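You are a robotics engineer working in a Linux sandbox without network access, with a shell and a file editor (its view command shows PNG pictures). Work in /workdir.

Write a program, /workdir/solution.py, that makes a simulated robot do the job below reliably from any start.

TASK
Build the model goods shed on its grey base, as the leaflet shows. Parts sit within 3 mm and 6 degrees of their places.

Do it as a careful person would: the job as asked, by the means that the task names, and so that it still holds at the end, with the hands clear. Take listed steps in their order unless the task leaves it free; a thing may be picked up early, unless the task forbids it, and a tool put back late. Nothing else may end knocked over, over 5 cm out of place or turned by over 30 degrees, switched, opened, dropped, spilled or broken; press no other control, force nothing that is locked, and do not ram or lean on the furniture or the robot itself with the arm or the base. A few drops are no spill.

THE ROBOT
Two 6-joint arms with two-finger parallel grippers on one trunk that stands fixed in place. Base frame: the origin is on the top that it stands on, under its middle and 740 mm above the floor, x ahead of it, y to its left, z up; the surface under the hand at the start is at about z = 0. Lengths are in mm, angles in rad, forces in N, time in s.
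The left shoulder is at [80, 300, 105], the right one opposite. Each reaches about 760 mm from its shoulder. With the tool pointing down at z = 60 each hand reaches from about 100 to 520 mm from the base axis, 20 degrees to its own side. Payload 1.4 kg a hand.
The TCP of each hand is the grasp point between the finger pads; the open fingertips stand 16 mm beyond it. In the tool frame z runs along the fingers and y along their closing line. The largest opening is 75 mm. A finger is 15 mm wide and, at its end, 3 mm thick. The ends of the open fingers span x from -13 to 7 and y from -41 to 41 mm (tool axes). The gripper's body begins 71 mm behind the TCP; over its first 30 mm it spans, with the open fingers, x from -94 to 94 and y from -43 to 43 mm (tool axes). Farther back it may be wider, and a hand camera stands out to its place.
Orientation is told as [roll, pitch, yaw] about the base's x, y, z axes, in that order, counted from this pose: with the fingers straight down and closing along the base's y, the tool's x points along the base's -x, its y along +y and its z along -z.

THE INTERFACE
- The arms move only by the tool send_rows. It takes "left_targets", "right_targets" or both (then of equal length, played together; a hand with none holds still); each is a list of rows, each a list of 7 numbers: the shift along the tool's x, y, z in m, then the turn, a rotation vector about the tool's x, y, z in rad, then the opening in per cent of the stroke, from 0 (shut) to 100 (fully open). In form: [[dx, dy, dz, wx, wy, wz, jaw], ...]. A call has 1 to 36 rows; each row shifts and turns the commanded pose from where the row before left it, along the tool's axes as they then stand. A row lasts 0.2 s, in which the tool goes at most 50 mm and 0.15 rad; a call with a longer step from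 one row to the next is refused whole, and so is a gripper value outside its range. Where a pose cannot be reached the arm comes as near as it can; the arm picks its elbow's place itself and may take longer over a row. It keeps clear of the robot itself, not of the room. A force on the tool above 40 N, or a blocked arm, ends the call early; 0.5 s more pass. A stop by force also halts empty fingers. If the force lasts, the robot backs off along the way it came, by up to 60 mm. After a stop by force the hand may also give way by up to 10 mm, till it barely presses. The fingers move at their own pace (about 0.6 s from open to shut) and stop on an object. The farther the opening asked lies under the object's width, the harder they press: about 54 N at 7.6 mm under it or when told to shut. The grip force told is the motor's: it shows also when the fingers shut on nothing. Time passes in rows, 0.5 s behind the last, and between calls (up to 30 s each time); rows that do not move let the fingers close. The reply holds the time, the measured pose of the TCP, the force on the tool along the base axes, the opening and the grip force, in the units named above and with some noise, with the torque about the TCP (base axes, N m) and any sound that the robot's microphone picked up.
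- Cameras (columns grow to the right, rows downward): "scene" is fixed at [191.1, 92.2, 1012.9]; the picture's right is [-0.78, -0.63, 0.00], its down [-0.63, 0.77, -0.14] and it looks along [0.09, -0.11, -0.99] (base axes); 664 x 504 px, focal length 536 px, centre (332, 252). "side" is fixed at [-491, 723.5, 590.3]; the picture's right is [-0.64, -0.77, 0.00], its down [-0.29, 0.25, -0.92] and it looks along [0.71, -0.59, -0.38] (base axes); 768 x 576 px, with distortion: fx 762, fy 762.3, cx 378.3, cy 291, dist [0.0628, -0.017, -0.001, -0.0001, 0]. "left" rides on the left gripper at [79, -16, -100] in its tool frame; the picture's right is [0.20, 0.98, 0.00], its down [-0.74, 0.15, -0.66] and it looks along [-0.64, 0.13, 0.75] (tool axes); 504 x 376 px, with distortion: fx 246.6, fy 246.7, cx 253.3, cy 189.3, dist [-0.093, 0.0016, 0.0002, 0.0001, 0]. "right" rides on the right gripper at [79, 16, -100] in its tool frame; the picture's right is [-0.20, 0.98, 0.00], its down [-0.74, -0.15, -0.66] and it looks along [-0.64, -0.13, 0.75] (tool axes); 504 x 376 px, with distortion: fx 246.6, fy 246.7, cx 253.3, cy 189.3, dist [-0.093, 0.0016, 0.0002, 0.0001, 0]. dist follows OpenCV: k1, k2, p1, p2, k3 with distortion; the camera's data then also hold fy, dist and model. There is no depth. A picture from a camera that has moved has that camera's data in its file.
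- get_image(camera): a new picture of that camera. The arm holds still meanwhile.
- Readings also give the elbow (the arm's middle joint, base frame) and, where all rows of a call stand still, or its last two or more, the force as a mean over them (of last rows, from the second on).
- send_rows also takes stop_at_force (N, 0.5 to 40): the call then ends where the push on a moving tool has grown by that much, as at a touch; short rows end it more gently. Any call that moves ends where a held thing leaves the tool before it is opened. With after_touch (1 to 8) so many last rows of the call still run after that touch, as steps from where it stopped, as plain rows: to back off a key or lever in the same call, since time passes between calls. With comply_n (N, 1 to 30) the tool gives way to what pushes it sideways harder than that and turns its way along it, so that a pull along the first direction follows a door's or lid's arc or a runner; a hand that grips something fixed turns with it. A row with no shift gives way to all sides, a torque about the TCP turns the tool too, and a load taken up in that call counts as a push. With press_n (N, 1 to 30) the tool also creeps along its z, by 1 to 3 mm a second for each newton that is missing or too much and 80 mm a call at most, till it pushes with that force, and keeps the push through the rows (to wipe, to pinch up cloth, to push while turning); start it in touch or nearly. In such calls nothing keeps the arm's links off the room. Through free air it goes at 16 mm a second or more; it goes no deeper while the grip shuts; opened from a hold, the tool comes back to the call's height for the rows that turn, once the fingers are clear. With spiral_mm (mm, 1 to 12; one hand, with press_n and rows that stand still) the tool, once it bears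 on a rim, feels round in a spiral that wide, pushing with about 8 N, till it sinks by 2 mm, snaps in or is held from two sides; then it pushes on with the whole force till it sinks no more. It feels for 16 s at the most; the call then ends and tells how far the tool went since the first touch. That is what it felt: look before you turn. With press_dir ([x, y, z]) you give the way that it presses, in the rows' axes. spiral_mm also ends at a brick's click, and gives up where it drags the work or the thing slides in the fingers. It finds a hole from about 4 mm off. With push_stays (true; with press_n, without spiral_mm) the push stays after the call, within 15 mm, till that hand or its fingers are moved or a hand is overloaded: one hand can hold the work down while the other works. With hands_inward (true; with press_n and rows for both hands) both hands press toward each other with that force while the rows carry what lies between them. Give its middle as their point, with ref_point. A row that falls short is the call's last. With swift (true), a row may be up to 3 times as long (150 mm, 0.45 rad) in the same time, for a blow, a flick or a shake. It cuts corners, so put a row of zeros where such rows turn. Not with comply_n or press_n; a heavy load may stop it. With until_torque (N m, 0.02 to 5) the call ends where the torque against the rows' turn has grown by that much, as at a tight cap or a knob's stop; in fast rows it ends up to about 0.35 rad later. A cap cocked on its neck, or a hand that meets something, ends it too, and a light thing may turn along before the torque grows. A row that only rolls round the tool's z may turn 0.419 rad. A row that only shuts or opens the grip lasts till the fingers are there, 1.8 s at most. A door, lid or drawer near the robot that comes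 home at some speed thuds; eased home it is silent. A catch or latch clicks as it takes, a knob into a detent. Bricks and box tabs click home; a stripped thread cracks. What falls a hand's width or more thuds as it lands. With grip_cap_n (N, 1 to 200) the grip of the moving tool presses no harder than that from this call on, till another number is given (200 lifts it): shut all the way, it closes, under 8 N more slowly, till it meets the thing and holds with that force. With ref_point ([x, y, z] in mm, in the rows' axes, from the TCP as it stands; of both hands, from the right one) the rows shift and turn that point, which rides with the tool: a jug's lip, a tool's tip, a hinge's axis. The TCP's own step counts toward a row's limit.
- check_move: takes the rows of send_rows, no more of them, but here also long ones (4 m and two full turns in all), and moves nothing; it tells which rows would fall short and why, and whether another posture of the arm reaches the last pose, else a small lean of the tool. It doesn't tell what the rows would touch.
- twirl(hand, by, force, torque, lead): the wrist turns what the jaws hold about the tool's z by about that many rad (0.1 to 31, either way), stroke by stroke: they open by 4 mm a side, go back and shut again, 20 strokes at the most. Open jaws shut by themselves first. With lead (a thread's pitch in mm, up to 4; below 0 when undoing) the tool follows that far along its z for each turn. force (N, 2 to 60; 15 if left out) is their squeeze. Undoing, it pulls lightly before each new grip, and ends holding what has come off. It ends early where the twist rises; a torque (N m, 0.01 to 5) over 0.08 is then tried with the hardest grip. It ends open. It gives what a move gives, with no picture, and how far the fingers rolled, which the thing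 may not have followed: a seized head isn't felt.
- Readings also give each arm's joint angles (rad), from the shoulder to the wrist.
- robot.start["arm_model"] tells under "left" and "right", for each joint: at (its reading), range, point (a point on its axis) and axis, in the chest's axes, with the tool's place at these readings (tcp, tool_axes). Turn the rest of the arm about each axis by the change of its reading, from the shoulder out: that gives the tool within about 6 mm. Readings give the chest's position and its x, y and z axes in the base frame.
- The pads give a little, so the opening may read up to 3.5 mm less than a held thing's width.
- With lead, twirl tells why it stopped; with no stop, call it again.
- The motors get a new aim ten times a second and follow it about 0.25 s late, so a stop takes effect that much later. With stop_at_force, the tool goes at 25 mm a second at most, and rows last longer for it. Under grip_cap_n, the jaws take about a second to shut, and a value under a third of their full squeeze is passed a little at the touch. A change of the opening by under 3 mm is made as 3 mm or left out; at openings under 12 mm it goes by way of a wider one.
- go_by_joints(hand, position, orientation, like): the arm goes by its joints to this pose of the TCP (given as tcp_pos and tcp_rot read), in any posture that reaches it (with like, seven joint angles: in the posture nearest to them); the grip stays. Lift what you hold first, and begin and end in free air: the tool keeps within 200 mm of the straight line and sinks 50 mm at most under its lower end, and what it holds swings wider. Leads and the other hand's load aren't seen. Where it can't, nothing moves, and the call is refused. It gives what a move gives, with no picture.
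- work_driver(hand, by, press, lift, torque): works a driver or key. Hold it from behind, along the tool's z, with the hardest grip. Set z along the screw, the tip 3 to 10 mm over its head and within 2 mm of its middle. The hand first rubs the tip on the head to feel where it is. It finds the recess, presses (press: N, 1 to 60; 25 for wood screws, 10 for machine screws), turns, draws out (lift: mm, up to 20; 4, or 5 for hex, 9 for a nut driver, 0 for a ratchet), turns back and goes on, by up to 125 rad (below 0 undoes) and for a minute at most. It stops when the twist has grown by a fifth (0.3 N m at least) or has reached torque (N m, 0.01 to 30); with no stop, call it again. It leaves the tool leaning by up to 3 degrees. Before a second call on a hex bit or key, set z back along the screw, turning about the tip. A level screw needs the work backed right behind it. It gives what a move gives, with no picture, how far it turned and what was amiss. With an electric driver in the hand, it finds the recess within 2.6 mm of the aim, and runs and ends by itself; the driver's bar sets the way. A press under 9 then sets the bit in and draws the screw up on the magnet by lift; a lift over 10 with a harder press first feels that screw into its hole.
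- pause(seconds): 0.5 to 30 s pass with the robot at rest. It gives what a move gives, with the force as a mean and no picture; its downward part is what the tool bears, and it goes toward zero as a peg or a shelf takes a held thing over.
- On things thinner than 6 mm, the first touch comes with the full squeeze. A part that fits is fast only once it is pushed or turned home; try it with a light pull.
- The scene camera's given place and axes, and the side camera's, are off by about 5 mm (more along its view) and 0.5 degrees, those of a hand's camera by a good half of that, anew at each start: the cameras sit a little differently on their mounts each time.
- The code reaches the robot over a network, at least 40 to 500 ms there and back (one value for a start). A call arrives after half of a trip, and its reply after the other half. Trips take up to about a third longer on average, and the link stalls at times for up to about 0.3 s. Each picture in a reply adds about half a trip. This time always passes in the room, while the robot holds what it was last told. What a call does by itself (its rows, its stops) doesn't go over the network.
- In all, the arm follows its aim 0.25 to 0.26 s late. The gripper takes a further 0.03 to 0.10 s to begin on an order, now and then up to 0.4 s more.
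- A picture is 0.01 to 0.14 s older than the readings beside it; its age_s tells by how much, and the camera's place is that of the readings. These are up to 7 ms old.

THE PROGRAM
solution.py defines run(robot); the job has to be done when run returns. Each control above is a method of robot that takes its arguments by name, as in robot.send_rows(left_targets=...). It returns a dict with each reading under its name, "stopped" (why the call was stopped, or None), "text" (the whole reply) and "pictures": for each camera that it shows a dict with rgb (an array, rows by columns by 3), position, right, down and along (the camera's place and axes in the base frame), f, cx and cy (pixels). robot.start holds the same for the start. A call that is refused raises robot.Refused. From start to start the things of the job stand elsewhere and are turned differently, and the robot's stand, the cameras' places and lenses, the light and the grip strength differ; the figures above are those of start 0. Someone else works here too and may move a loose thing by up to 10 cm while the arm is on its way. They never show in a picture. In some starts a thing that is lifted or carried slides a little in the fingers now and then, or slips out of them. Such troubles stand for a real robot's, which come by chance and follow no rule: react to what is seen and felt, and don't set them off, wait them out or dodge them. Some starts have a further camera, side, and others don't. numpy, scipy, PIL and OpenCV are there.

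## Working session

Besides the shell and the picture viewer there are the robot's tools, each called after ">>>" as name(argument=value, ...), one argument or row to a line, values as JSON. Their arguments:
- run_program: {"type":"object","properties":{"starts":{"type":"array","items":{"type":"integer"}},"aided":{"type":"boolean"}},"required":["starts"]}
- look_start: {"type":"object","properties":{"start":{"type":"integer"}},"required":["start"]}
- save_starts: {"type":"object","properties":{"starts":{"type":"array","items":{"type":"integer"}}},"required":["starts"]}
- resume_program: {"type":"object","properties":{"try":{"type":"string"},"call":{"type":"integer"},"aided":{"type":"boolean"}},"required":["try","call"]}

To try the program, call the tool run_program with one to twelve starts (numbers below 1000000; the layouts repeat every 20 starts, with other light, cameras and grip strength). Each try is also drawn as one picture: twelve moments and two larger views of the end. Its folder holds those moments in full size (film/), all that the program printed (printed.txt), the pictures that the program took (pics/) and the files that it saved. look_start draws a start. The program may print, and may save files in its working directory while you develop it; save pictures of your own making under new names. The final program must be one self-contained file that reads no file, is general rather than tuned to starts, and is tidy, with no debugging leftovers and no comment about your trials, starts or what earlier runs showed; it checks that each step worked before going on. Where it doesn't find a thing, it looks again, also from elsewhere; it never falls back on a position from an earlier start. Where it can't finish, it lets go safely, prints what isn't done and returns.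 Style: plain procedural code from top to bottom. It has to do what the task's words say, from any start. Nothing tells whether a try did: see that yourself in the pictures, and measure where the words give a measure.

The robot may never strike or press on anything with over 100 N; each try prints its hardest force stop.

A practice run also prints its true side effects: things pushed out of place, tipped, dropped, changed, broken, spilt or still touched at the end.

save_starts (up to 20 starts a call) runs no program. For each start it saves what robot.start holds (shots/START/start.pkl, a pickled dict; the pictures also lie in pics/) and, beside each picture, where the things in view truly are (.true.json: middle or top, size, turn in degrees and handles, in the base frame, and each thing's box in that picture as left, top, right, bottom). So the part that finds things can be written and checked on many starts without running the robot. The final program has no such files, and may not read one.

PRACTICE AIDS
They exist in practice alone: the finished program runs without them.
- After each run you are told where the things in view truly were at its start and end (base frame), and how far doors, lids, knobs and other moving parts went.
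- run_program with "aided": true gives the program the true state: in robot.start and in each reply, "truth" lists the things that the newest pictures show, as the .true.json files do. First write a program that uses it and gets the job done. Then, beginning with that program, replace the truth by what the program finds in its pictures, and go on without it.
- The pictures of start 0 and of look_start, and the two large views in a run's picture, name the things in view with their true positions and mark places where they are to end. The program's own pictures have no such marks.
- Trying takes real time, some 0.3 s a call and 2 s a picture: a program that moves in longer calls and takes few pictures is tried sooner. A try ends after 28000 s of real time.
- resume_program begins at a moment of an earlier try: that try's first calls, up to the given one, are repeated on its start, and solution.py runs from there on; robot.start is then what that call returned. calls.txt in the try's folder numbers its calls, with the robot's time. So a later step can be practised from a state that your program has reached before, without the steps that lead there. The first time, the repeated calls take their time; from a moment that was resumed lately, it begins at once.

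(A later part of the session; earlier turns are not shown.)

```bash
cd /workdir; cp dev/main_dev.py solution.py; cp -r dev/src dev/src_061; cat dev/src/j_build.py dev/src/k_run.py
```

```text
# ---------------------------------------------------------------- taking and setting parts

GRIP_FORCE = 50.0
CLOSING = spread(0.2, 3.0, 0.2, 3.0, 0.2, 3.0)
BUMPED = spread(0.5, 0.5, 0.02, 0.01, 0.01, 0.3)
DRAGGED = spread(1.2, 0.3, 0.1, 0.05, 0.05, 0.2)
PRESSED = spread(1.0, 1.0, 1.5, 0.4, 0.4, 0.2)
RELEASED = spread(0.7, 0.7, 1.0, 1.2, 1.2, 1.2)
# How far off a part may be along its x and y and still enter its seat, if it is not a wall.
PLAY = {"post": (0.5, 0.5), "beam": (9.0, 1.0), "roof": (9.0, 3.0), "chimney": (0.7, 0.7), "vent": (0.6, 0.5),
        "barrel": (0.6, 0.6), "pot": (0.9, 0.9)}
SLIDING = ("beam", "roof")  # nothing centres these along the shed
# Ways into a seat, as the height over the rim, the shift and the lean in degrees. A wall dips one
# corner into its groove and is pushed over to that side, so that the other corner clears its post.
STRAIGHT = [(height, 0, 0) for height in (5, 4, 1.5, -1, -4, -6.5, -9)]
CORNER_FIRST = [(5, -1.5, 6), (3, -1.5, 6), (1, -1.5, 6), (-2, -1.5, 6), (-4.5, -1.5, 6), (-4.5, -1.5, 6), (-4.5, 1, 6),
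                (-4.5, 1, 6), (-7.5, 1, 5.5), (-10, 0.6, 3), (-12, 0, 0)]


def holds(hand):
    return ARMS[hand]["held"] is not None


def is_seat(name, support):
    """Whether a part goes into this support, and does not just lie on it."""
    return support is not None and (name in RACKED or support == STEPS[name][0])


def rise(robot, hand, height):
    """Lifts the hand straight up by this much, or as far as the joints and the things above it allow."""
    path = line(hand, where(hand), at(z=height) @ where(hand), 9.0)
    free = clearance(hand, np.nan_to_num([ARMS[hand]["q"], *path]), [ARMS[hand]["opening"]], obstacles(hand))
    usable = (room_in_joints(hand, path) > -0.01) & (free[1:] > min(free[0], 2) - 2.5)
    if not usable.all(): say("  rise cut", round(height), int(np.cumprod(usable).sum()), len(usable), free.min().round(1))
    return follow(robot, hand, path[np.cumprod(usable).astype(bool)], free=False)


def relax(robot, hand):
    """Takes the push off the arm without moving it."""
    arm = ARMS[hand]
    arm["side"] = np.zeros(6)
    send_aims(robot, hand, [arm["read"] + arm["bias"]], 1)


def approach(robot, hand, name, grasp, height, within):
    """Brings the open hand to this height over its grasp, looking and correcting till it is about that near.
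    Where that takes long, it lifts the fingertips off whatever they may drag on."""
    for patience in (1.0, 1.2, 1.7, 2.3, 3.0):
        goal = at(z=height) @ where(name) @ grasp
        say("  approach", round(height), six(offset(where(hand), goal)), six(doubt(name, hand)))
        if length(goal[:3, 3] - where(hand)[:3, 3]) < within * patience:
            return True
        if patience > 1.5 and not height:
            go_straight(robot, hand, at(z=4) @ goal)
        moved = go_straight(robot, hand, goal)
        if not (look(robot, hand, name if height else None) and moved) or where(hand)[2, 3] > goal[2, 3] + 12:
            break
    return False


def take(robot, hand, name, grasp, lean, width):
    """Picks a part up. True if the hand holds it."""
    arm, grip, reach = ARMS[hand], hand + " grip", grasp @ lean
    lift = headroom(name, where(name), reach)
    arm.update(jaw=width + JAW_ROOM, width=width)
    if not (travel(robot, hand, joints_at(hand, at(z=lift) @ where(name) @ reach)) and look(robot, hand, name)
            and approach(robot, hand, name, reach, lift, 3.5)):
        return False
    fallen, lying = lean_of(where(name)) > np.array([6, 45]) * DEG
    tight = width + JAW_ROOM > STROKE
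    near = (not tight or approach(robot, hand, name, reach, 10, 1.2)) and approach(robot, hand, name, reach, 0, 1.5)
    if near:
        if lying:
            go_straight(robot, hand, at(z=-2.5) @ where(name) @ reach, free=False)
        relax(robot, hand)
        set_jaws(robot, hand, 0, grip_cap_n=GRIP_FORCE)
        send_aims(robot, hand, [], 4)
    say("  opening", arm["opening"], width)
    if not (near and width - 4 < arm["opening"] < width + 2):
        turned_otherwise = near and arm["opening"] > 3 and (name in LOOSE or not FRAMES[name]["parent"])
        set_jaws(robot, hand, width + JAW_ROOM)
        rise(robot, hand, lift)
        FRAMES[name].update(sure=False, absent=turned_otherwise)
        if turned_otherwise:
            say("NOTE refuted", name)
            REFUTED[name] = where(name)
        return False
    REFUTED.pop(name, None)
    if FRAMES[name]["parent"]:
        loosen(FRAMES[name]["parent"], BUMPED)
    put(grip, grasp, np.zeros((6, 6)), name)
    hang(grip, hand)
    put(name, inverse(grasp), np.zeros((6, 6)), grip)
    loosen(grip, CLOSING + fallen * spread(1.5, 0, 1.5, 0, 3, 0))
    settle(grip, np.eye(4), (30, 0.15, 30, 0.3, 30, 0.4), hand)
    say("  grip", six(offset(np.eye(4), FRAMES[grip]["T"])), six(doubt(grip, hand)))
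    arm["held"] = name
    rise(robot, hand, max(30, 100 - where(name)[2, 3]))
    return holds(hand)


def insert(robot, hand, name, support, seat, entry):
    """Brings the held part down into its seat; where it meets the rim, lifts it and aims where
    the seat is likeliest to be after all. True if it has gone in."""
    form, enters = FRAMES[name]["form"], is_seat(name, support)
    slides = enters and name in SLIDING

    def corner(side):
        return at(side * form["high"][0])

    def poses(path, side, aside=(0, 0)):
        """The part's poses along a path of its lower corner on this side."""
        heights, shifts, leans = np.array(path, float).T
        part = corner(side) @ at(side * shifts + aside[0], aside[1], yaw=0 * shifts) @ turn("y", side * leans * DEG) @ corner(-side)
        return at(z=np.maximum(entry + heights, -4), yaw=0 * heights) @ pose_of((support, seat)) @ part

    def joints(*way):
        return joints_at(hand, poses(*way) @ where(hand, name))

    def height():
        return (apply(where(name), form["outline"]) - apply(pose_of((support, seat)), form["outline"]))[:, 2].max()

    def watch():
        seen = holds(hand) and look(robot, hand, support, may_hide=True, room=max(height(), 0))
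        say("  seen", seen, six(offset(seat, where(name, support))), round(height(), 1), doubt(name, support)[:3], "grip", six(offset(np.eye(4), FRAMES[hand + " grip"]["T"])))
        return seen

    def lower(path):
        """Returns how high the part has stopped, by the readings or the picture, whichever says higher; None if unseen."""
        follow(robot, hand, path, free=False)
        say("  lowered, by readings", six(offset(seat, where(name, support))), round(height(), 1), aim, side, "missed", missed)
        felt = height()
        loosen(hand, PRESSED)
        for thing in lineage(support):
            loosen(thing, DRAGGED if thing in SLIDING else BUMPED)
        seen = watch()
        loosen(hand, PRESSED)
        return max(felt, height()) if seen else None

    near = 1 if where(hand + " camera", name)[0, 3] > 0 else -1
    sides = (near, -near, 0) if enters and name in RACK_SLOTS else (0,)
    side = max(sides, key=lambda side: min(room_in_joints(hand, joints(CORNER_FIRST, side)).min(), 0.02))
    path = CORNER_FIRST if side else STRAIGHT
    asides = np.array(list(itertools.product((0, -12, 12), repeat=2)))
    hovers = np.array([joints([(gap, *path[0][1:]) for gap in (30, 20, 10)], side, aside) for aside in asides])
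    free = clearance(hand, np.nan_to_num(hovers), [ARMS[hand]["width"]], obstacles(hand), load_of(hand))
    worth = 1000 * np.minimum(room_in_joints(hand, hovers), 0.02) + np.minimum(free, 18) - 0.3 * length(asides)[:, None]
    if not (travel(robot, hand, hovers.reshape(-1, 6)[worth.argmax()]) and watch()):
        return False
    entered, play = max(entry / 2, entry - 4.5), PLAY.get(kind_of(name), (1.3, 2.0) if side else (0.6, 2.0))
    aims = np.array(list(itertools.product(np.linspace(-2.5, 2.5, 21), repeat=2)))
    hits = np.exp(-np.square((aims[:, None] - aims) / np.hypot(play, 0.5)).sum(2))
    chances, drift = (1 + np.square(aims / 0.9).sum(1)) ** -2, np.zeros(2)
    home = 5.5 if name == "roof" else 3  # the roof is not pressed down, which would drag the beam along
    for attempt in range(10):
        aim = aims[(hits @ chances).argmax()] - drift
        follow(robot, hand, np.linspace(ARMS[hand]["q"], joints(path, side, aim)[0], 5)[1:])
        if not watch() or attempt and height() > entry + 15:
            say("NOTE unseen or blocked", name, attempt + 1)
            return False
        follow(robot, hand, joints(path, side, aim)[1:3], free=False)
        missed = 0.7 * offset(poses(path, side, aim)[2] @ corner(side), where(name) @ corner(side))[:2]
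        stop = lower(joints(path, side, aim)[3:]) if holds(hand) else None
        for _ in range(2):
            if stop is not None and home < stop < entered:
                heights = np.linspace(height() - entry, -4 - entry, int(abs(height()) / 6) + 2)[1:]
                stop = lower(joints([(z, 0, 0) for z in heights], 0, aim))
        if stop is None:
            say("NOTE unseen", name, attempt + 1)
            return False
        if slides:
            missed[0] = offset(seat, where(name, support))[0] - aim[0]
        low_enough = np.clip(home + 0.5 + 0.3 * attempt, entry / 4, entry / 2) if enters else 12
        if stop < low_enough and not (slides and abs(aim[0] + missed[0]) > 0.9 + 0.2 * attempt):
            say("TAPS", name, attempt + 1)
            return True
        drift = np.clip(drift + 0.5 * (missed - drift), -2.5, 2.5)
        chances *= 1 - 0.8 * (stop > entered) * np.exp(-np.square((aims - aim - missed) / play).sum(1))
        loosen(hand + " grip", 2 * CREEP)
        rise(robot, hand, entry + 12 - height())
    return False


def let_go(robot, hand, support):
    """Opens the fingers, lets the part sink onto this support, lifts the hand off it and looks at it.
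    A finger that lies under the part is drawn out first."""
    relax(robot, hand)
    arm, name = ARMS[hand], ARMS[hand]["held"]
    if not name:
        return
    hang(name, support)
    if is_seat(name, support):
        fall = max(where(name, support)[2, 3] - STEPS[name][1][2, 3] - 2, 0) * (support == STEPS[name][0])
        FRAMES[name]["T"] = at(z=-0.9 * fall) @ FRAMES[name]["T"]
        loosen(name, RELEASED + spread(0.04 * fall, 0.04 * fall, 0.3 * fall, 0, 0, 0))
    else:
        loosen(name, 0.5 * TUMBLED)
        touch_down(name, FRAMES[support]["form"]["high"][2] if support else 0)
    arm["held"] = None
    set_jaws(robot, hand, arm["width"] + JAW_ROOM)
    if abs(where(hand)[2, 1]) > 0.5:
        go_straight(robot, hand, where(hand) @ at(z=-40), free=False)
    rise(robot, hand, headroom(name, where(name), where(hand, name)))
    look(robot, hand, name)


def deliver(robot, hand, place):
    """Sets the held part into this place and lets it go; where that fails, lifts it clear again."""
    name = ARMS[hand]["held"]
    if insert(robot, hand, name, *place):
        let_go(robot, hand, place[0])
    elif holds(hand):
        SETBACKS[hand].append(pose_of(place) @ where(hand, name))
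        rise(robot, hand, max(place[2] + 10 + pose_of(place)[2, 3] - where(name)[2, 3], 5))


def set_aside(robot, hand):
    """Puts down what the hand holds, in a spare place or else on whatever is below it."""
    for _ in range(4):
        place = holds(hand) and spare_place(hand, ARMS[hand]["held"])
        if place:
            say("NOTE aside", ARMS[hand]["held"])
            deliver(robot, hand, place)
    if holds(hand):
        path = line(hand, where(hand), at(z=-300) @ where(hand), 3.0)
        free = clearance(hand, path, [ARMS[hand]["width"]], obstacles(hand), load_of(hand)) > 0
        follow(robot, hand, path[np.cumprod(free).astype(bool)], free=False)
        let_go(robot, hand, None)


def drag(robot, name, hand, tool, shift):
    """Presses the shut fingertips lightly on a part and draws it along the table."""
    touch, ARMS[hand]["jaw"] = inverse(where(name)) @ tool, 0
    if travel(robot, hand, joints_at(hand, at(z=30) @ tool)) and look(robot, hand, name) and approach(robot, hand, name, touch, 30, 3.5):
        pressed = at(z=-8) @ where(name) @ touch
        go_straight(robot, hand, pressed, free=False)
        say("  pressed", six(offset(where(hand), pressed)))
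        go_straight(robot, hand, at(*shift) @ pressed, 5.0, free=False)
        say("  dragged", six(offset(where(hand), at(*shift) @ pressed)))
        rise(robot, hand, 40)
        put(name, at(*shift) @ where(name), TUMBLED)


def move_part(robot, name, goal):
    """Makes one move of a part toward its goal. One that does not go in is put down for a new grasp."""
    FIXTURES["unknown"] = beside_the_mat(where(name, "mat")[1, 3])
    freeing = plan_drag(name)
    if freeing:
        return drag(robot, name, *freeing)
    move = plan_move(name, goal)
    if not move:
        FRAMES[name]["sure"] = False
        return
    hand, grasp, lean, width, place = move
    tool = where(name) @ grasp @ lean
    if take(robot, hand, name, grasp, lean, width):
        deliver(robot, hand, place)
        set_aside(robot, hand)
    else:
        SETBACKS[hand].append(tool)


# ---------------------------------------------------------------- the job

# The leaflet's steps: each part with what it sits on, its seat there, and how far above the seat it enters.
STEPS = {
    **{f"post {number}": ("base", at(x, y, 5), 13) for number, (x, y) in enumerate(SOCKETS, 1)},
    "partition": ("base", at(-10, 0, DECK, np.pi / 2), 61.5),
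    "gable 1": ("base", at(-78, 0, DECK, np.pi / 2), 61.5),
    "gable 2": ("base", at(58, 0, DECK, np.pi / 2), 61.5),
    "plain": ("base", at(-44, 40, DECK), 61.5),
    "window 1": ("base", at(24, 40, DECK), 61.5),
    "door": ("base", at(-44, -40, DECK), 61.5),
    "window 2": ("base", at(24, -40, DECK), 61.5),
    "beam": ("base", at(-10, 0, 98), 12),
    "roof": ("base", at(-10, 0, 75), 12),
    "chimney": ("roof", at(50, 0, 43.2), 9),
    "vent": ("roof", at(-47, 0, 43.2), 9),
    "barrel": ("base", at(85, -36, 12.2), 5.8),
    "pot": ("chimney", at(0, 0, 36), 5.7),
}


def nearest_seat(name):
    support, seat, _ = STEPS[name]
    return min(seat @ symmetries(name), key=lambda T: length(offset(T, where(name, support))[3:]))


def misfit(name):
    return offset(nearest_seat(name), where(name, STEPS[name][0]))


def seated(name, slack=2.1):
    """Whether the part has been seen in its seat; one that can slide there may be off along the shed by this slack."""
    miss = misfit(name)
    return (FRAMES[name]["sure"] and name in things() and abs(miss[0]) < (slack if name in SLIDING else 3.2) and abs(miss[1]) < 3.2
            and -5 < miss[2] < 3.2 and length(miss[3:5]) < 5.5 * DEG and (abs(miss[5]) < 5.5 * DEG or len(symmetries(name)) > 4))


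def build_step(robot, name):
    """Sets one part, in several moves if need be. True if it has been seen in its seat."""
    support, slack = STEPS[name][0], 2.1
    for moves in range(24):
        if not all(FRAMES[thing]["sure"] or locate(robot, thing) for thing in (support, name)):
            break
        if FRAMES[name]["parent"] == support and (name not in RACKED or length(misfit(name)[:3]) > 1.8):
            gauge(robot, name, support)
        say("  seated?", name, FRAMES[name]["sure"], six(offset(nearest_seat(name), where(name, support))), six(doubt(name, support)))
        if seated(name, slack):
            hang(name, support)
            along, about = 5 if name in SLIDING else 0.5, 1.5 if len(symmetries(name)) < 5 else 30
            settle(name, nearest_seat(name), (along, 0.5, 0.4, 0.4, 0.4, about), support)
            return True
        if FRAMES[name]["sure"]:
            move_part(robot, name, STEPS[name])
            slack = min(1.3 + 0.2 * moves, 2.1)
    return False


def undone():
    """The parts that do not show in their seats, in the leaflet's order, apart from those that the roof covers."""
    names = list(STEPS)
    return [name for name in names[names.index("roof") if FRAMES["roof"]["parent"] else 0:] if not seated(name)]


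def build(robot):
    """Takes up the first step that is undone till none is, and then checks that the roof has not slid meanwhile.
    A doubt about a part that has been set is cleared before the next one is fetched."""
    for _ in range(5 * len(STEPS)):
        name = min(undone(), key=lambda name: FRAMES[name]["parent"] != STEPS[name][0], default="roof")
        checkpoint(robot, name)
        if not build_step(robot, name) or name == "roof" and not undone():
            return


def run(robot):
    if not survey(robot):
        print("Not done: the kit is not to be seen.")
        return
    try:
        for name in ("post rack", "wall rack", *LOOSE):
            locate(robot, name)
        build(robot)
    except (robot.Refused, ValueError) as trouble:
        print("Cannot go on:", trouble)
    for hand in HANDS:
        set_aside(robot, hand)
        park(robot, hand)
    print("Not done: " + ", ".join(undone()) if undone() else "The shed is built.")
```

>>> run_program(
  starts=[7000,7001,7002,7003,7004,7005,7008,7012,7016,7036],
)

```text
start 7000: the program ran to its end; ended at 1784 s after 741 calls; force stops 0; side effects: none; picture: runs/061_start7000/film.png
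truly, at the start (base frame, mm): goods shed base middle [387.0, -42.0, 10.0], turned 100.0 degrees; grooved timber post middle [260.0, -227.0, 41.0], turned -90.0 degrees; grooved timber post middle [260.0, -275.0, 41.0], turned -90.0 degrees; grooved timber post middle [260.0, -323.0, 41.0], turned -90.0 degrees; grooved timber post middle [310.0, -227.0, 41.0], turned -90.0 degrees; grooved timber post middle [310.0, -275.0, 41.0], turned -90.0 degrees; grooved timber post middle [310.0, -323.0, 41.0], turned -90.0 degrees; door panel middle [261.0, 127.0, 35.0], turned -90.0 degrees; window panel middle [307.0, 127.0, 35.0], turned -90.0 degrees; window panel middle [353.0, 127.0, 35.0], turned -90.0 degrees; plain brick panel middle [399.0, 127.0, 35.0], turned -90.0 degrees; plastered partition middle [261.0, 217.0, 50.0], turned -90.0 degrees; brick gable middle [330.0, 217.0, 50.0], turned -90.0 degrees; brick gable middle [400.0, 217.0, 50.0], turned -90.0 degrees; ridge beam middle [136.0, 150.0, 8.0], turned 77.0 degrees; slate roof middle [436.0, -303.0, 26.0], turned -77.0 degrees
truly, at the end (base frame, mm): goods shed base middle [387.0, -42.0, 10.0], turned 100.0 degrees; grooved timber post middle [349.0, -59.0, 42.0], turned -80.0 degrees; grooved timber post middle [416.0, 22.0, 42.0], turned -80.0 degrees; grooved timber post middle [337.0, 8.0, 42.0], turned 100.0 degrees; grooved timber post middle [440.0, -112.0, 42.0], turned 100.0 degrees; grooved timber post middle [361.0, -126.0, 42.0], turned -170.0 degrees; grooved timber post middle [428.0, -45.0, 42.0], turned 101.0 degrees; door panel middle [434.0, -79.0, 49.0], turned -80.0 degrees; window panel middle [343.0, -25.0, 49.0], turned -80.0 degrees; window panel middle [422.0, -12.0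, 49.0], turned -79.0 degrees; plain brick panel middle [356.0, -93.0, 49.0], turned -80.0 degrees; plastered partition middle [388.0, -52.0, 64.0], turned -170.0 degrees; brick gable middle [400.0, -120.0, 64.0], turned -170.0 degrees; brick gable middle [376.0, 15.0, 64.0], turned 11.0 degrees; slate roof middle [388.0, -52.0, 101.0], turned 100.0 degrees; brick chimney middle [379.0, -3.0, 139.0], turned -80.0 degrees
The shed is built.

start 7001: the program ran to its end; ended at 2108 s after 770 calls; force stops 0; side effects: none; picture: runs/061_start7001/film.png
truly, at the start (base frame, mm): goods shed base middle [290.0, -27.0, 10.0], turned -3.0 degrees; grooved timber post middle [260.0, -227.0, 41.0], turned -90.0 degrees; grooved timber post middle [260.0, -275.0, 41.0], turned -90.0 degrees; grooved timber post middle [260.0, -323.0, 41.0], turned -90.0 degrees; grooved timber post middle [310.0, -227.0, 41.0], turned -90.0 degrees; grooved timber post middle [310.0, -275.0, 41.0], turned -90.0 degrees; grooved timber post middle [310.0, -323.0, 41.0], turned -90.0 degrees; door panel middle [261.0, 127.0, 35.0], turned -90.0 degrees; window panel middle [307.0, 127.0, 35.0], turned -90.0 degrees; window panel middle [353.0, 127.0, 35.0], turned -90.0 degrees; plain brick panel middle [399.0, 127.0, 35.0], turned -90.0 degrees; plastered partition middle [261.0, 217.0, 50.0], turned -90.0 degrees; brick gable middle [330.0, 217.0, 50.0], turned -90.0 degrees; brick gable middle [400.0, 217.0, 50.0], turned -90.0 degrees; ridge beam middle [523.0, 240.0, 8.0], turned 131.0 degrees; slate roof middle [439.0, -291.0, 26.0], turned 92.0 degrees
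truly, at the end (base frame, mm): goods shed base middle [290.0, -28.0, 10.0], turned -3.0 degrees; grooved timber post middle [282.0, 13.0, 42.0], turned -3.0 degrees; grooved timber post middle [346.0, -70.0, 42.0], turned -3.0 degrees; grooved timber post middle [350.0, 10.0, 42.0], turned -3.0 degrees; grooved timber post middle [210.0, -64.0, 42.0], turned -3.0 degrees; grooved timber post middle [214.0, 17.0, 42.0], turned -3.0 degrees; grooved timber post middle [278.0, -67.0, 42.0], turned 87.0 degrees; door panel middle [243.0, -66.0, 49.0], turned 178.0 degrees; window panel middle [315.0, 12.0, 49.0], turned -3.0 degrees; window panel middle [312.0, -68.0, 49.0], turned -3.0 degrees; plain brick panel middle [247.0, 15.0, 49.0], turned -3.0 degrees; plastered partition middle [280.0, -27.0, 64.0], turned -93.0 degrees; brick gable middle [212.0, -23.0, 64.0], turned -93.0 degrees; brick gable middle [348.0, -30.0, 64.0], turned -93.0 degrees; ridge beam middle [280.0, -27.0, 106.0], turned 177.0 degrees; slate roof middle [281.0, -27.0, 101.0], turned -3.0 degrees
The shed is built.

start 7002: the program ran to its end; ended at 2178 s after 805 calls; force stops 0; side effects: none; picture: runs/061_start7002/film.png
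truly, at the start (base frame, mm): goods shed base middle [338.0, -79.0, 10.0], turned -169.0 degrees; grooved timber post middle [210.0, -227.0, 41.0], turned -90.0 degrees; grooved timber post middle [210.0, -275.0, 41.0], turned -90.0 degrees; grooved timber post middle [210.0, -323.0, 41.0], turned -90.0 degrees; grooved timber post middle [260.0, -227.0, 41.0], turned -90.0 degrees; grooved timber post middle [260.0, -275.0, 41.0], turned -90.0 degrees; grooved timber post middle [260.0, -323.0, 41.0], turned -90.0 degrees; door panel middle [211.0, 127.0, 35.0], turned -90.0 degrees; window panel middle [257.0, 127.0, 35.0], turned -90.0 degrees; window panel middle [303.0, 127.0, 35.0], turned -90.0 degrees; plain brick panel middle [349.0, 127.0, 35.0], turned -90.0 degrees; plastered partition middle [211.0, 217.0, 50.0], turned -90.0 degrees; brick gable middle [280.0, 217.0, 50.0], turned -90.0 degrees; brick gable middle [350.0, 217.0, 50.0], turned -90.0 degrees; ridge beam middle [405.0, 216.0, 8.0], turned 98.0 degrees; slate roof middle [398.0, -280.0, 26.0], turned 102.0 degrees
truly, at the end (base frame, mm): goods shed base middle [338.0, -79.0, 10.0], turned -169.0 degrees; grooved timber post middle [355.0, -117.0, 42.0], turned -80.0 degrees; grooved timber post middle [273.0, -50.0, 42.0], turned -79.0 degrees; grooved timber post middle [288.0, -129.0, 42.0], turned 11.0 degrees; grooved timber post middle [407.0, -25.0, 42.0], turned 101.0 degrees; grooved timber post middle [422.0, -104.0, 42.0], turned -169.0 degrees; grooved timber post middle [340.0, -38.0, 42.0], turned -169.0 degrees; door panel middle [373.0, -32.0, 49.0], turned -169.0 degrees; window panel middle [321.0, -123.0, 49.0], turned -169.0 degrees; window panel middle [306.0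, -45.0, 49.0], turned -169.0 degrees; plain brick panel middle [388.0, -110.0, 49.0], turned -169.0 degrees; plastered partition middle [347.0, -76.0, 64.0], turned -79.0 degrees; brick gable middle [415.0, -64.0, 64.0], turned -79.0 degrees; brick gable middle [280.0, -89.0, 64.0], turned -79.0 degrees; ridge beam middle [347.0, -77.0, 106.0], turned 11.0 degrees; slate roof middle [347.0, -77.0, 101.0], turned -169.0 degrees
The shed is built.

start 7003: the program ran to its end; ended at 1569 s after 679 calls; force stops 0; side effects: none; picture: runs/061_start7003/film.png
truly, at the start (base frame, mm): goods shed base middle [248.0, -43.0, 10.0], turned -112.0 degrees; grooved timber post middle [260.0, -227.0, 41.0], turned -90.0 degrees; grooved timber post middle [260.0, -275.0, 41.0], turned -90.0 degrees; grooved timber post middle [260.0, -323.0, 41.0], turned -90.0 degrees; grooved timber post middle [310.0, -227.0, 41.0], turned -90.0 degrees; grooved timber post middle [310.0, -275.0, 41.0], turned -90.0 degrees; grooved timber post middle [310.0, -323.0, 41.0], turned -90.0 degrees; door panel middle [261.0, 127.0, 35.0], turned -90.0 degrees; window panel middle [307.0, 127.0, 35.0], turned -90.0 degrees; window panel middle [353.0, 127.0, 35.0], turned -90.0 degrees; plain brick panel middle [399.0, 127.0, 35.0], turned -90.0 degrees; plastered partition middle [261.0, 217.0, 50.0], turned -90.0 degrees; brick gable middle [330.0, 217.0, 50.0], turned -90.0 degrees; brick gable middle [400.0, 217.0, 50.0], turned -90.0 degrees; ridge beam middle [566.0, 231.0, 8.0], turned -169.0 degrees; slate roof middle [411.0, -306.0, 26.0], turned -104.0 degrees
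truly, at the end (base frame, mm): goods shed base middle [248.0, -42.0, 10.0], turned -112.0 degrees; grooved timber post middle [288.0, -48.0, 42.0], turned -112.0 degrees; grooved timber post middle [189.0, -81.0, 42.0], turned -22.0 degrees; grooved timber post middle [263.0, -111.0, 42.0], turned -21.0 degrees; grooved timber post middle [239.0, 45.0, 42.0], turned 68.0 degrees; grooved timber post middle [313.0, 16.0, 42.0], turned -22.0 degrees; grooved timber post middle [214.0, -18.0, 42.0], turned 68.0 degrees; door panel middle [227.0, 14.0, 49.0], turned -112.0 degrees; window panel middle [276.0, -79.0, 49.0], turned -112.0 degrees; window panel middle [201.0, -49.0, 49.0], turned -112.0 degrees; plain brick panel middle [301.0, -15.0, 49.0], turned -112.0 degrees; plastered partition middle [251.0, -33.0, 64.0], turned -22.0 degrees; brick gable middle [276.0, 30.0, 64.0], turned 158.0 degrees; brick gable middle [226.0, -96.0, 64.0], turned -22.0 degrees; ridge beam middle [251.0, -33.0, 106.0], turned 68.0 degrees; slate roof middle [251.0, -33.0, 101.0], turned -112.0 degrees
The shed is built.

start 7004: the program ran to its end; ended at 2011 s after 754 calls; force stops 0; side effects: none; picture: runs/061_start7004/film.png
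truly, at the start (base frame, mm): goods shed base middle [319.0, -47.0, 10.0], turned -105.0 degrees; grooved timber post middle [260.0, -227.0, 41.0], turned -90.0 degrees; grooved timber post middle [260.0, -275.0, 41.0], turned -90.0 degrees; grooved timber post middle [260.0, -323.0, 41.0], turned -90.0 degrees; grooved timber post middle [310.0, -227.0, 41.0], turned -90.0 degrees; grooved timber post middle [310.0, -275.0, 41.0], turned -90.0 degrees; grooved timber post middle [310.0, -323.0, 41.0], turned -90.0 degrees; door panel middle [261.0, 127.0, 35.0], turned -90.0 degrees; window panel middle [307.0, 127.0, 35.0], turned -90.0 degrees; window panel middle [353.0, 127.0, 35.0], turned -90.0 degrees; plain brick panel middle [399.0, 127.0, 35.0], turned -90.0 degrees; plastered partition middle [261.0, 217.0, 50.0], turned -90.0 degrees; brick gable middle [330.0, 217.0, 50.0], turned -90.0 degrees; brick gable middle [400.0, 217.0, 50.0], turned -90.0 degrees; ridge beam middle [503.0, 195.0, 8.0], turned -61.0 degrees; slate roof middle [435.0, -278.0, 26.0], turned -95.0 degrees
truly, at the end (base frame, mm): goods shed base middle [320.0, -47.0, 10.0], turned -105.0 degrees; grooved timber post middle [361.0, -47.0, 42.0], turned -105.0 degrees; grooved timber post middle [266.0, -93.0, 42.0], turned -14.0 degrees; grooved timber post middle [344.0, -113.0, 42.0], turned -15.0 degrees; grooved timber post middle [300.0, 39.0, 42.0], turned 75.0 degrees; grooved timber post middle [378.0, 19.0, 42.0], turned -105.0 degrees; grooved timber post middle [283.0, -27.0, 42.0], turned 165.0 degrees; door panel middle [292.0, 7.0, 49.0], turned -105.0 degrees; window panel middle [352.0, -80.0, 49.0], turned -105.0 degrees; window panel middle [275.0,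 -59.0, 49.0], turned -105.0 degrees; plain brick panel middle [369.0, -13.0, 49.0], turned -104.0 degrees; plastered partition middle [322.0, -37.0, 64.0], turned -14.0 degrees; brick gable middle [339.0, 29.0, 64.0], turned 166.0 degrees; brick gable middle [305.0, -103.0, 64.0], turned -14.0 degrees; ridge beam middle [322.0, -36.0, 106.0], turned -104.0 degrees; slate roof middle [322.0, -37.0, 101.0], turned -104.0 degrees
The shed is built.

start 7005: the program ran to its end; ended at 1901 s after 757 calls; force stops 0; side effects: none; picture: runs/061_start7005/film.png
truly, at the start (base frame, mm): goods shed base middle [322.0, -41.0, 10.0], turned -160.0 degrees; grooved timber post middle [260.0, -227.0, 41.0], turned -90.0 degrees; grooved timber post middle [260.0, -275.0, 41.0], turned -90.0 degrees; grooved timber post middle [260.0, -323.0, 41.0], turned -90.0 degrees; grooved timber post middle [310.0, -227.0, 41.0], turned -90.0 degrees; grooved timber post middle [310.0, -275.0, 41.0], turned -90.0 degrees; grooved timber post middle [310.0, -323.0, 41.0], turned -90.0 degrees; door panel middle [261.0, 127.0, 35.0], turned -90.0 degrees; window panel middle [307.0, 127.0, 35.0], turned -90.0 degrees; window panel middle [353.0, 127.0, 35.0], turned -90.0 degrees; plain brick panel middle [399.0, 127.0, 35.0], turned -90.0 degrees; plastered partition middle [261.0, 217.0, 50.0], turned -90.0 degrees; brick gable middle [330.0, 217.0, 50.0], turned -90.0 degrees; brick gable middle [400.0, 217.0, 50.0], turned -90.0 degrees; ridge beam middle [547.0, 249.0, 8.0], turned 23.0 degrees; slate roof middle [431.0, -304.0, 26.0], turned -90.0 degrees
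truly, at the end (base frame, mm): goods shed base middle [322.0, -41.0, 10.0], turned -160.0 degrees; grooved timber post middle [345.0, -75.0, 42.0], turned 20.0 degrees; grooved timber post middle [254.0, -23.0, 42.0], turned 20.0 degrees; grooved timber post middle [281.0, -98.0, 42.0], turned -70.0 degrees; grooved timber post middle [382.0, 23.0, 42.0], turned -160.0 degrees; grooved timber post middle [409.0, -52.0, 42.0], turned 20.0 degrees; grooved timber post middle [318.0, 0.0, 42.0], turned 110.0 degrees; door panel middle [351.0, 12.0, 49.0], turned -160.0 degrees; window panel middle [313.0, -86.0, 49.0], turned -160.0 degrees; window panel middle [286.0, -11.0, 49.0], turned -160.0 degrees; plain brick panel middle [378.0, -63.0, 49.0], turned 19.0 degrees; plastered partition middle [332.0, -38.0, 64.0], turned -70.0 degrees; brick gable middle [396.0, -14.0, 64.0], turned -70.0 degrees; slate roof middle [332.0, -38.0, 101.0], turned -160.0 degrees; brick chimney middle [285.0, -55.0, 139.0], turned -160.0 degrees; chimney pot middle [285.0, -55.0, 165.0], turned -136.0 degrees
The shed is built.

start 7008: the program ran to its end; ended at 1786 s after 752 calls; force stops 0; side effects: none; picture: runs/061_start7008/film.png
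truly, at the start (base frame, mm): goods shed base middle [319.0, -52.0, 10.0], turned -84.0 degrees; grooved timber post middle [260.0, -227.0, 41.0], turned -90.0 degrees; grooved timber post middle [260.0, -275.0, 41.0], turned -90.0 degrees; grooved timber post middle [260.0, -323.0, 41.0], turned -90.0 degrees; grooved timber post middle [310.0, -227.0, 41.0], turned -90.0 degrees; grooved timber post middle [310.0, -275.0, 41.0], turned -90.0 degrees; grooved timber post middle [310.0, -323.0, 41.0], turned -90.0 degrees; door panel middle [261.0, 127.0, 35.0], turned -90.0 degrees; window panel middle [307.0, 127.0, 35.0], turned -90.0 degrees; window panel middle [353.0, 127.0, 35.0], turned -90.0 degrees; plain brick panel middle [399.0, 127.0, 35.0], turned -90.0 degrees; plastered partition middle [261.0, 217.0, 50.0], turned -90.0 degrees; brick gable middle [330.0, 217.0, 50.0], turned -90.0 degrees; brick gable middle [400.0, 217.0, 50.0], turned -90.0 degrees; ridge beam middle [464.0, 218.0, 8.0], turned -87.0 degrees; slate roof middle [431.0, -299.0, 26.0], turned -85.0 degrees
truly, at the end (base frame, mm): goods shed base middle [319.0, -52.0, 10.0], turned -83.0 degrees; grooved timber post middle [357.0, -37.0, 42.0], turned 6.0 degrees; grooved timber post middle [286.0, -114.0, 42.0], turned -84.0 degrees; grooved timber post middle [366.0, -105.0, 42.0], turned -84.0 degrees; grooved timber post middle [270.0, 21.0, 42.0], turned -83.0 degrees; grooved timber post middle [350.0, 30.0, 42.0], turned -174.0 degrees; grooved timber post middle [278.0, -46.0, 42.0], turned 97.0 degrees; door panel middle [275.0, -12.0, 49.0], turned -83.0 degrees; window panel middle [361.0, -71.0, 49.0], turned -83.0 degrees; window panel middle [283.0, -80.0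, 49.0], turned -84.0 degrees; plain brick panel middle [353.0, -3.0, 49.0], turned -84.0 degrees; plastered partition middle [318.0, -42.0, 64.0], turned 6.0 degrees; brick gable middle [310.0, 26.0, 64.0], turned -174.0 degrees; brick gable middle [326.0, -110.0, 64.0], turned 6.0 degrees; ridge beam middle [318.0, -42.0, 106.0], turned 97.0 degrees; slate roof middle [318.0, -40.0, 101.0], turned -83.0 degrees
The shed is built.

start 7012: the program ran to its end; ended at 1503 s after 631 calls; force stops 0; side effects: none; picture: runs/061_start7012/film.png
truly, at the start (base frame, mm): goods shed base middle [118.0, -569.0, 10.0], turned -118.0 degrees; grooved timber post middle [260.0, -527.0, 41.0], turned -90.0 degrees; grooved timber post middle [260.0, -575.0, 41.0], turned -90.0 degrees; grooved timber post middle [260.0, -623.0, 41.0], turned -90.0 degrees; grooved timber post middle [310.0, -527.0, 41.0], turned -90.0 degrees; grooved timber post middle [310.0, -575.0, 41.0], turned -90.0 degrees; grooved timber post middle [310.0, -623.0, 41.0], turned -90.0 degrees; door panel middle [261.0, -173.0, 35.0], turned -90.0 degrees; window panel middle [307.0, -173.0, 35.0], turned -90.0 degrees; window panel middle [353.0, -173.0, 35.0], turned -90.0 degrees; plain brick panel middle [399.0, -173.0, 35.0], turned -90.0 degrees; plastered partition middle [261.0, -83.0, 50.0], turned -90.0 degrees; brick gable middle [330.0, -83.0, 50.0], turned -90.0 degrees; brick gable middle [400.0, -83.0, 50.0], turned -90.0 degrees; ridge beam middle [475.0, -60.0, 8.0], turned -127.0 degrees; slate roof middle [358.0, -372.0, 26.0], turned 37.0 degrees
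truly, at the end (base frame, mm): goods shed base middle [118.0, -569.0, 10.0], turned -118.0 degrees; grooved timber post middle [158.0, -579.0, 42.0], turned 152.0 degrees; grooved timber post middle [55.0, -601.0, 42.0], turned 63.0 degrees; grooved timber post middle [126.0, -639.0, 42.0], turned 152.0 degrees; grooved timber post middle [120.0, -482.0, 42.0], turned 152.0 degrees; grooved timber post middle [190.0, -519.0, 42.0], turned 152.0 degrees; grooved timber post middle [88.0, -541.0, 42.0], turned -118.0 degrees; door panel middle [105.0, -511.0, 49.0], turned 61.0 degrees; window panel middle [142.0, -609.0, 49.0], turned 62.0 degrees; window panel middle [72.0, -571.0, 49.0], turned 62.0 degrees; plain brick panel middle [174.0, -549.0, 49.0], turned 62.0 degrees; brick gable middle [156.0, -500.0, 64.0], turned 151.0 degrees; brick gable middle [91.0, -621.0, 64.0], turned 152.0 degrees; ridge beam middle [123.0, -561.0, 106.0], turned 62.0 degrees; slate roof middle [124.0, -559.0, 101.0], turned -118.0 degrees; brick chimney middle [100.0, -603.0, 139.0], turned -28.0 degrees
The shed is built.

start 7016: the program ran to its end; ended at 1567 s after 680 calls; force stops 0; side effects: none; picture: runs/061_start7016/film.png
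truly, at the start (base frame, mm): goods shed base middle [321.0, 19.0, 10.0], turned 3.0 degrees; grooved timber post middle [210.0, -127.0, 41.0], turned -90.0 degrees; grooved timber post middle [210.0, -175.0, 41.0], turned -90.0 degrees; grooved timber post middle [210.0, -223.0, 41.0], turned -90.0 degrees; grooved timber post middle [260.0, -127.0, 41.0], turned -90.0 degrees; grooved timber post middle [260.0, -175.0, 41.0], turned -90.0 degrees; grooved timber post middle [260.0, -223.0, 41.0], turned -90.0 degrees; door panel middle [211.0, 227.0, 35.0], turned -90.0 degrees; window panel middle [257.0, 227.0, 35.0], turned -90.0 degrees; window panel middle [303.0, 227.0, 35.0], turned -90.0 degrees; plain brick panel middle [349.0, 227.0, 35.0], turned -90.0 degrees; plastered partition middle [211.0, 317.0, 50.0], turned -90.0 degrees; brick gable middle [280.0, 317.0, 50.0], turned -90.0 degrees; brick gable middle [350.0, 317.0, 50.0], turned -90.0 degrees; ridge beam middle [431.0, 215.0, 8.0], turned -90.0 degrees; slate roof middle [397.0, -170.0, 26.0], turned -103.0 degrees
truly, at the end (base frame, mm): goods shed base middle [321.0, 19.0, 10.0], turned 2.0 degrees; grooved timber post middle [309.0, 59.0, 42.0], turned -178.0 degrees; grooved timber post middle [380.0, -18.0, 42.0], turned -177.0 degrees; grooved timber post middle [377.0, 62.0, 42.0], turned -88.0 degrees; grooved timber post middle [244.0, -24.0, 42.0], turned -88.0 degrees; grooved timber post middle [241.0, 56.0, 42.0], turned 2.0 degrees; grooved timber post middle [312.0, -21.0, 42.0], turned 92.0 degrees; door panel middle [278.0, -22.0, 49.0], turned 2.0 degrees; window panel middle [342.0, 60.0, 49.0], turned 3.0 degrees; window panel middle [346.0, -20.0, 49.0], turned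 2.0 degrees; plain brick panel middle [274.0, 57.0, 49.0], turned -177.0 degrees; plastered partition middle [311.0, 19.0, 64.0], turned 92.0 degrees; brick gable middle [243.0, 16.0, 64.0], turned 92.0 degrees; brick gable middle [379.0, 22.0, 64.0], turned 92.0 degrees; ridge beam middle [310.0, 19.0, 106.0], turned 2.0 degrees; slate roof middle [312.0, 19.0, 101.0], turned 2.0 degrees
The shed is built.

start 7036: the program ran to its end; ended at 1881 s after 697 calls; force stops 0; side effects: none; picture: runs/061_start7036/film.png
truly, at the start (base frame, mm): goods shed base middle [321.0, 19.0, 10.0], turned 3.0 degrees; grooved timber post middle [210.0, -127.0, 41.0], turned -90.0 degrees; grooved timber post middle [210.0, -175.0, 41.0], turned -90.0 degrees; grooved timber post middle [210.0, -223.0, 41.0], turned -90.0 degrees; grooved timber post middle [260.0, -127.0, 41.0], turned -90.0 degrees; grooved timber post middle [260.0, -175.0, 41.0], turned -90.0 degrees; grooved timber post middle [260.0, -223.0, 41.0], turned -90.0 degrees; door panel middle [211.0, 227.0, 35.0], turned -90.0 degrees; window panel middle [257.0, 227.0, 35.0], turned -90.0 degrees; window panel middle [303.0, 227.0, 35.0], turned -90.0 degrees; plain brick panel middle [349.0, 227.0, 35.0], turned -90.0 degrees; plastered partition middle [211.0, 317.0, 50.0], turned -90.0 degrees; brick gable middle [280.0, 317.0, 50.0], turned -90.0 degrees; brick gable middle [350.0, 317.0, 50.0], turned -90.0 degrees; ridge beam middle [431.0, 215.0, 8.0], turned -90.0 degrees; slate roof middle [397.0, -170.0, 26.0], turned -103.0 degrees
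truly, at the end (base frame, mm): goods shed base middle [321.0, 19.0, 10.0], turned 3.0 degrees; grooved timber post middle [309.0, 59.0, 42.0], turned -178.0 degrees; grooved timber post middle [381.0, -18.0, 42.0], turned -178.0 degrees; grooved timber post middle [377.0, 62.0, 42.0], turned -87.0 degrees; grooved timber post middle [244.0, -24.0, 42.0], turned 3.0 degrees; grooved timber post middle [241.0, 56.0, 42.0], turned 3.0 degrees; grooved timber post middle [312.0, -21.0, 42.0], turned 93.0 degrees; door panel middle [278.0, -22.0, 49.0], turned 2.0 degrees; window panel middle [343.0, 61.0, 49.0], turned 3.0 degrees; window panel middle [346.0, -19.0, 49.0], turned 3.0 degrees; plain brick panel middle [274.0, 58.0, 49.0], turned 3.0 degrees; plastered partition middle [311.0, 19.0, 64.0], turned 92.0 degrees; brick gable middle [243.0, 16.0, 64.0], turned 92.0 degrees; brick gable middle [379.0, 22.0, 64.0], turned 92.0 degrees; ridge beam middle [311.0, 19.0, 106.0], turned 3.0 degrees; slate roof middle [311.0, 19.0, 101.0], turned 2.0 degrees
The shed is built.
```

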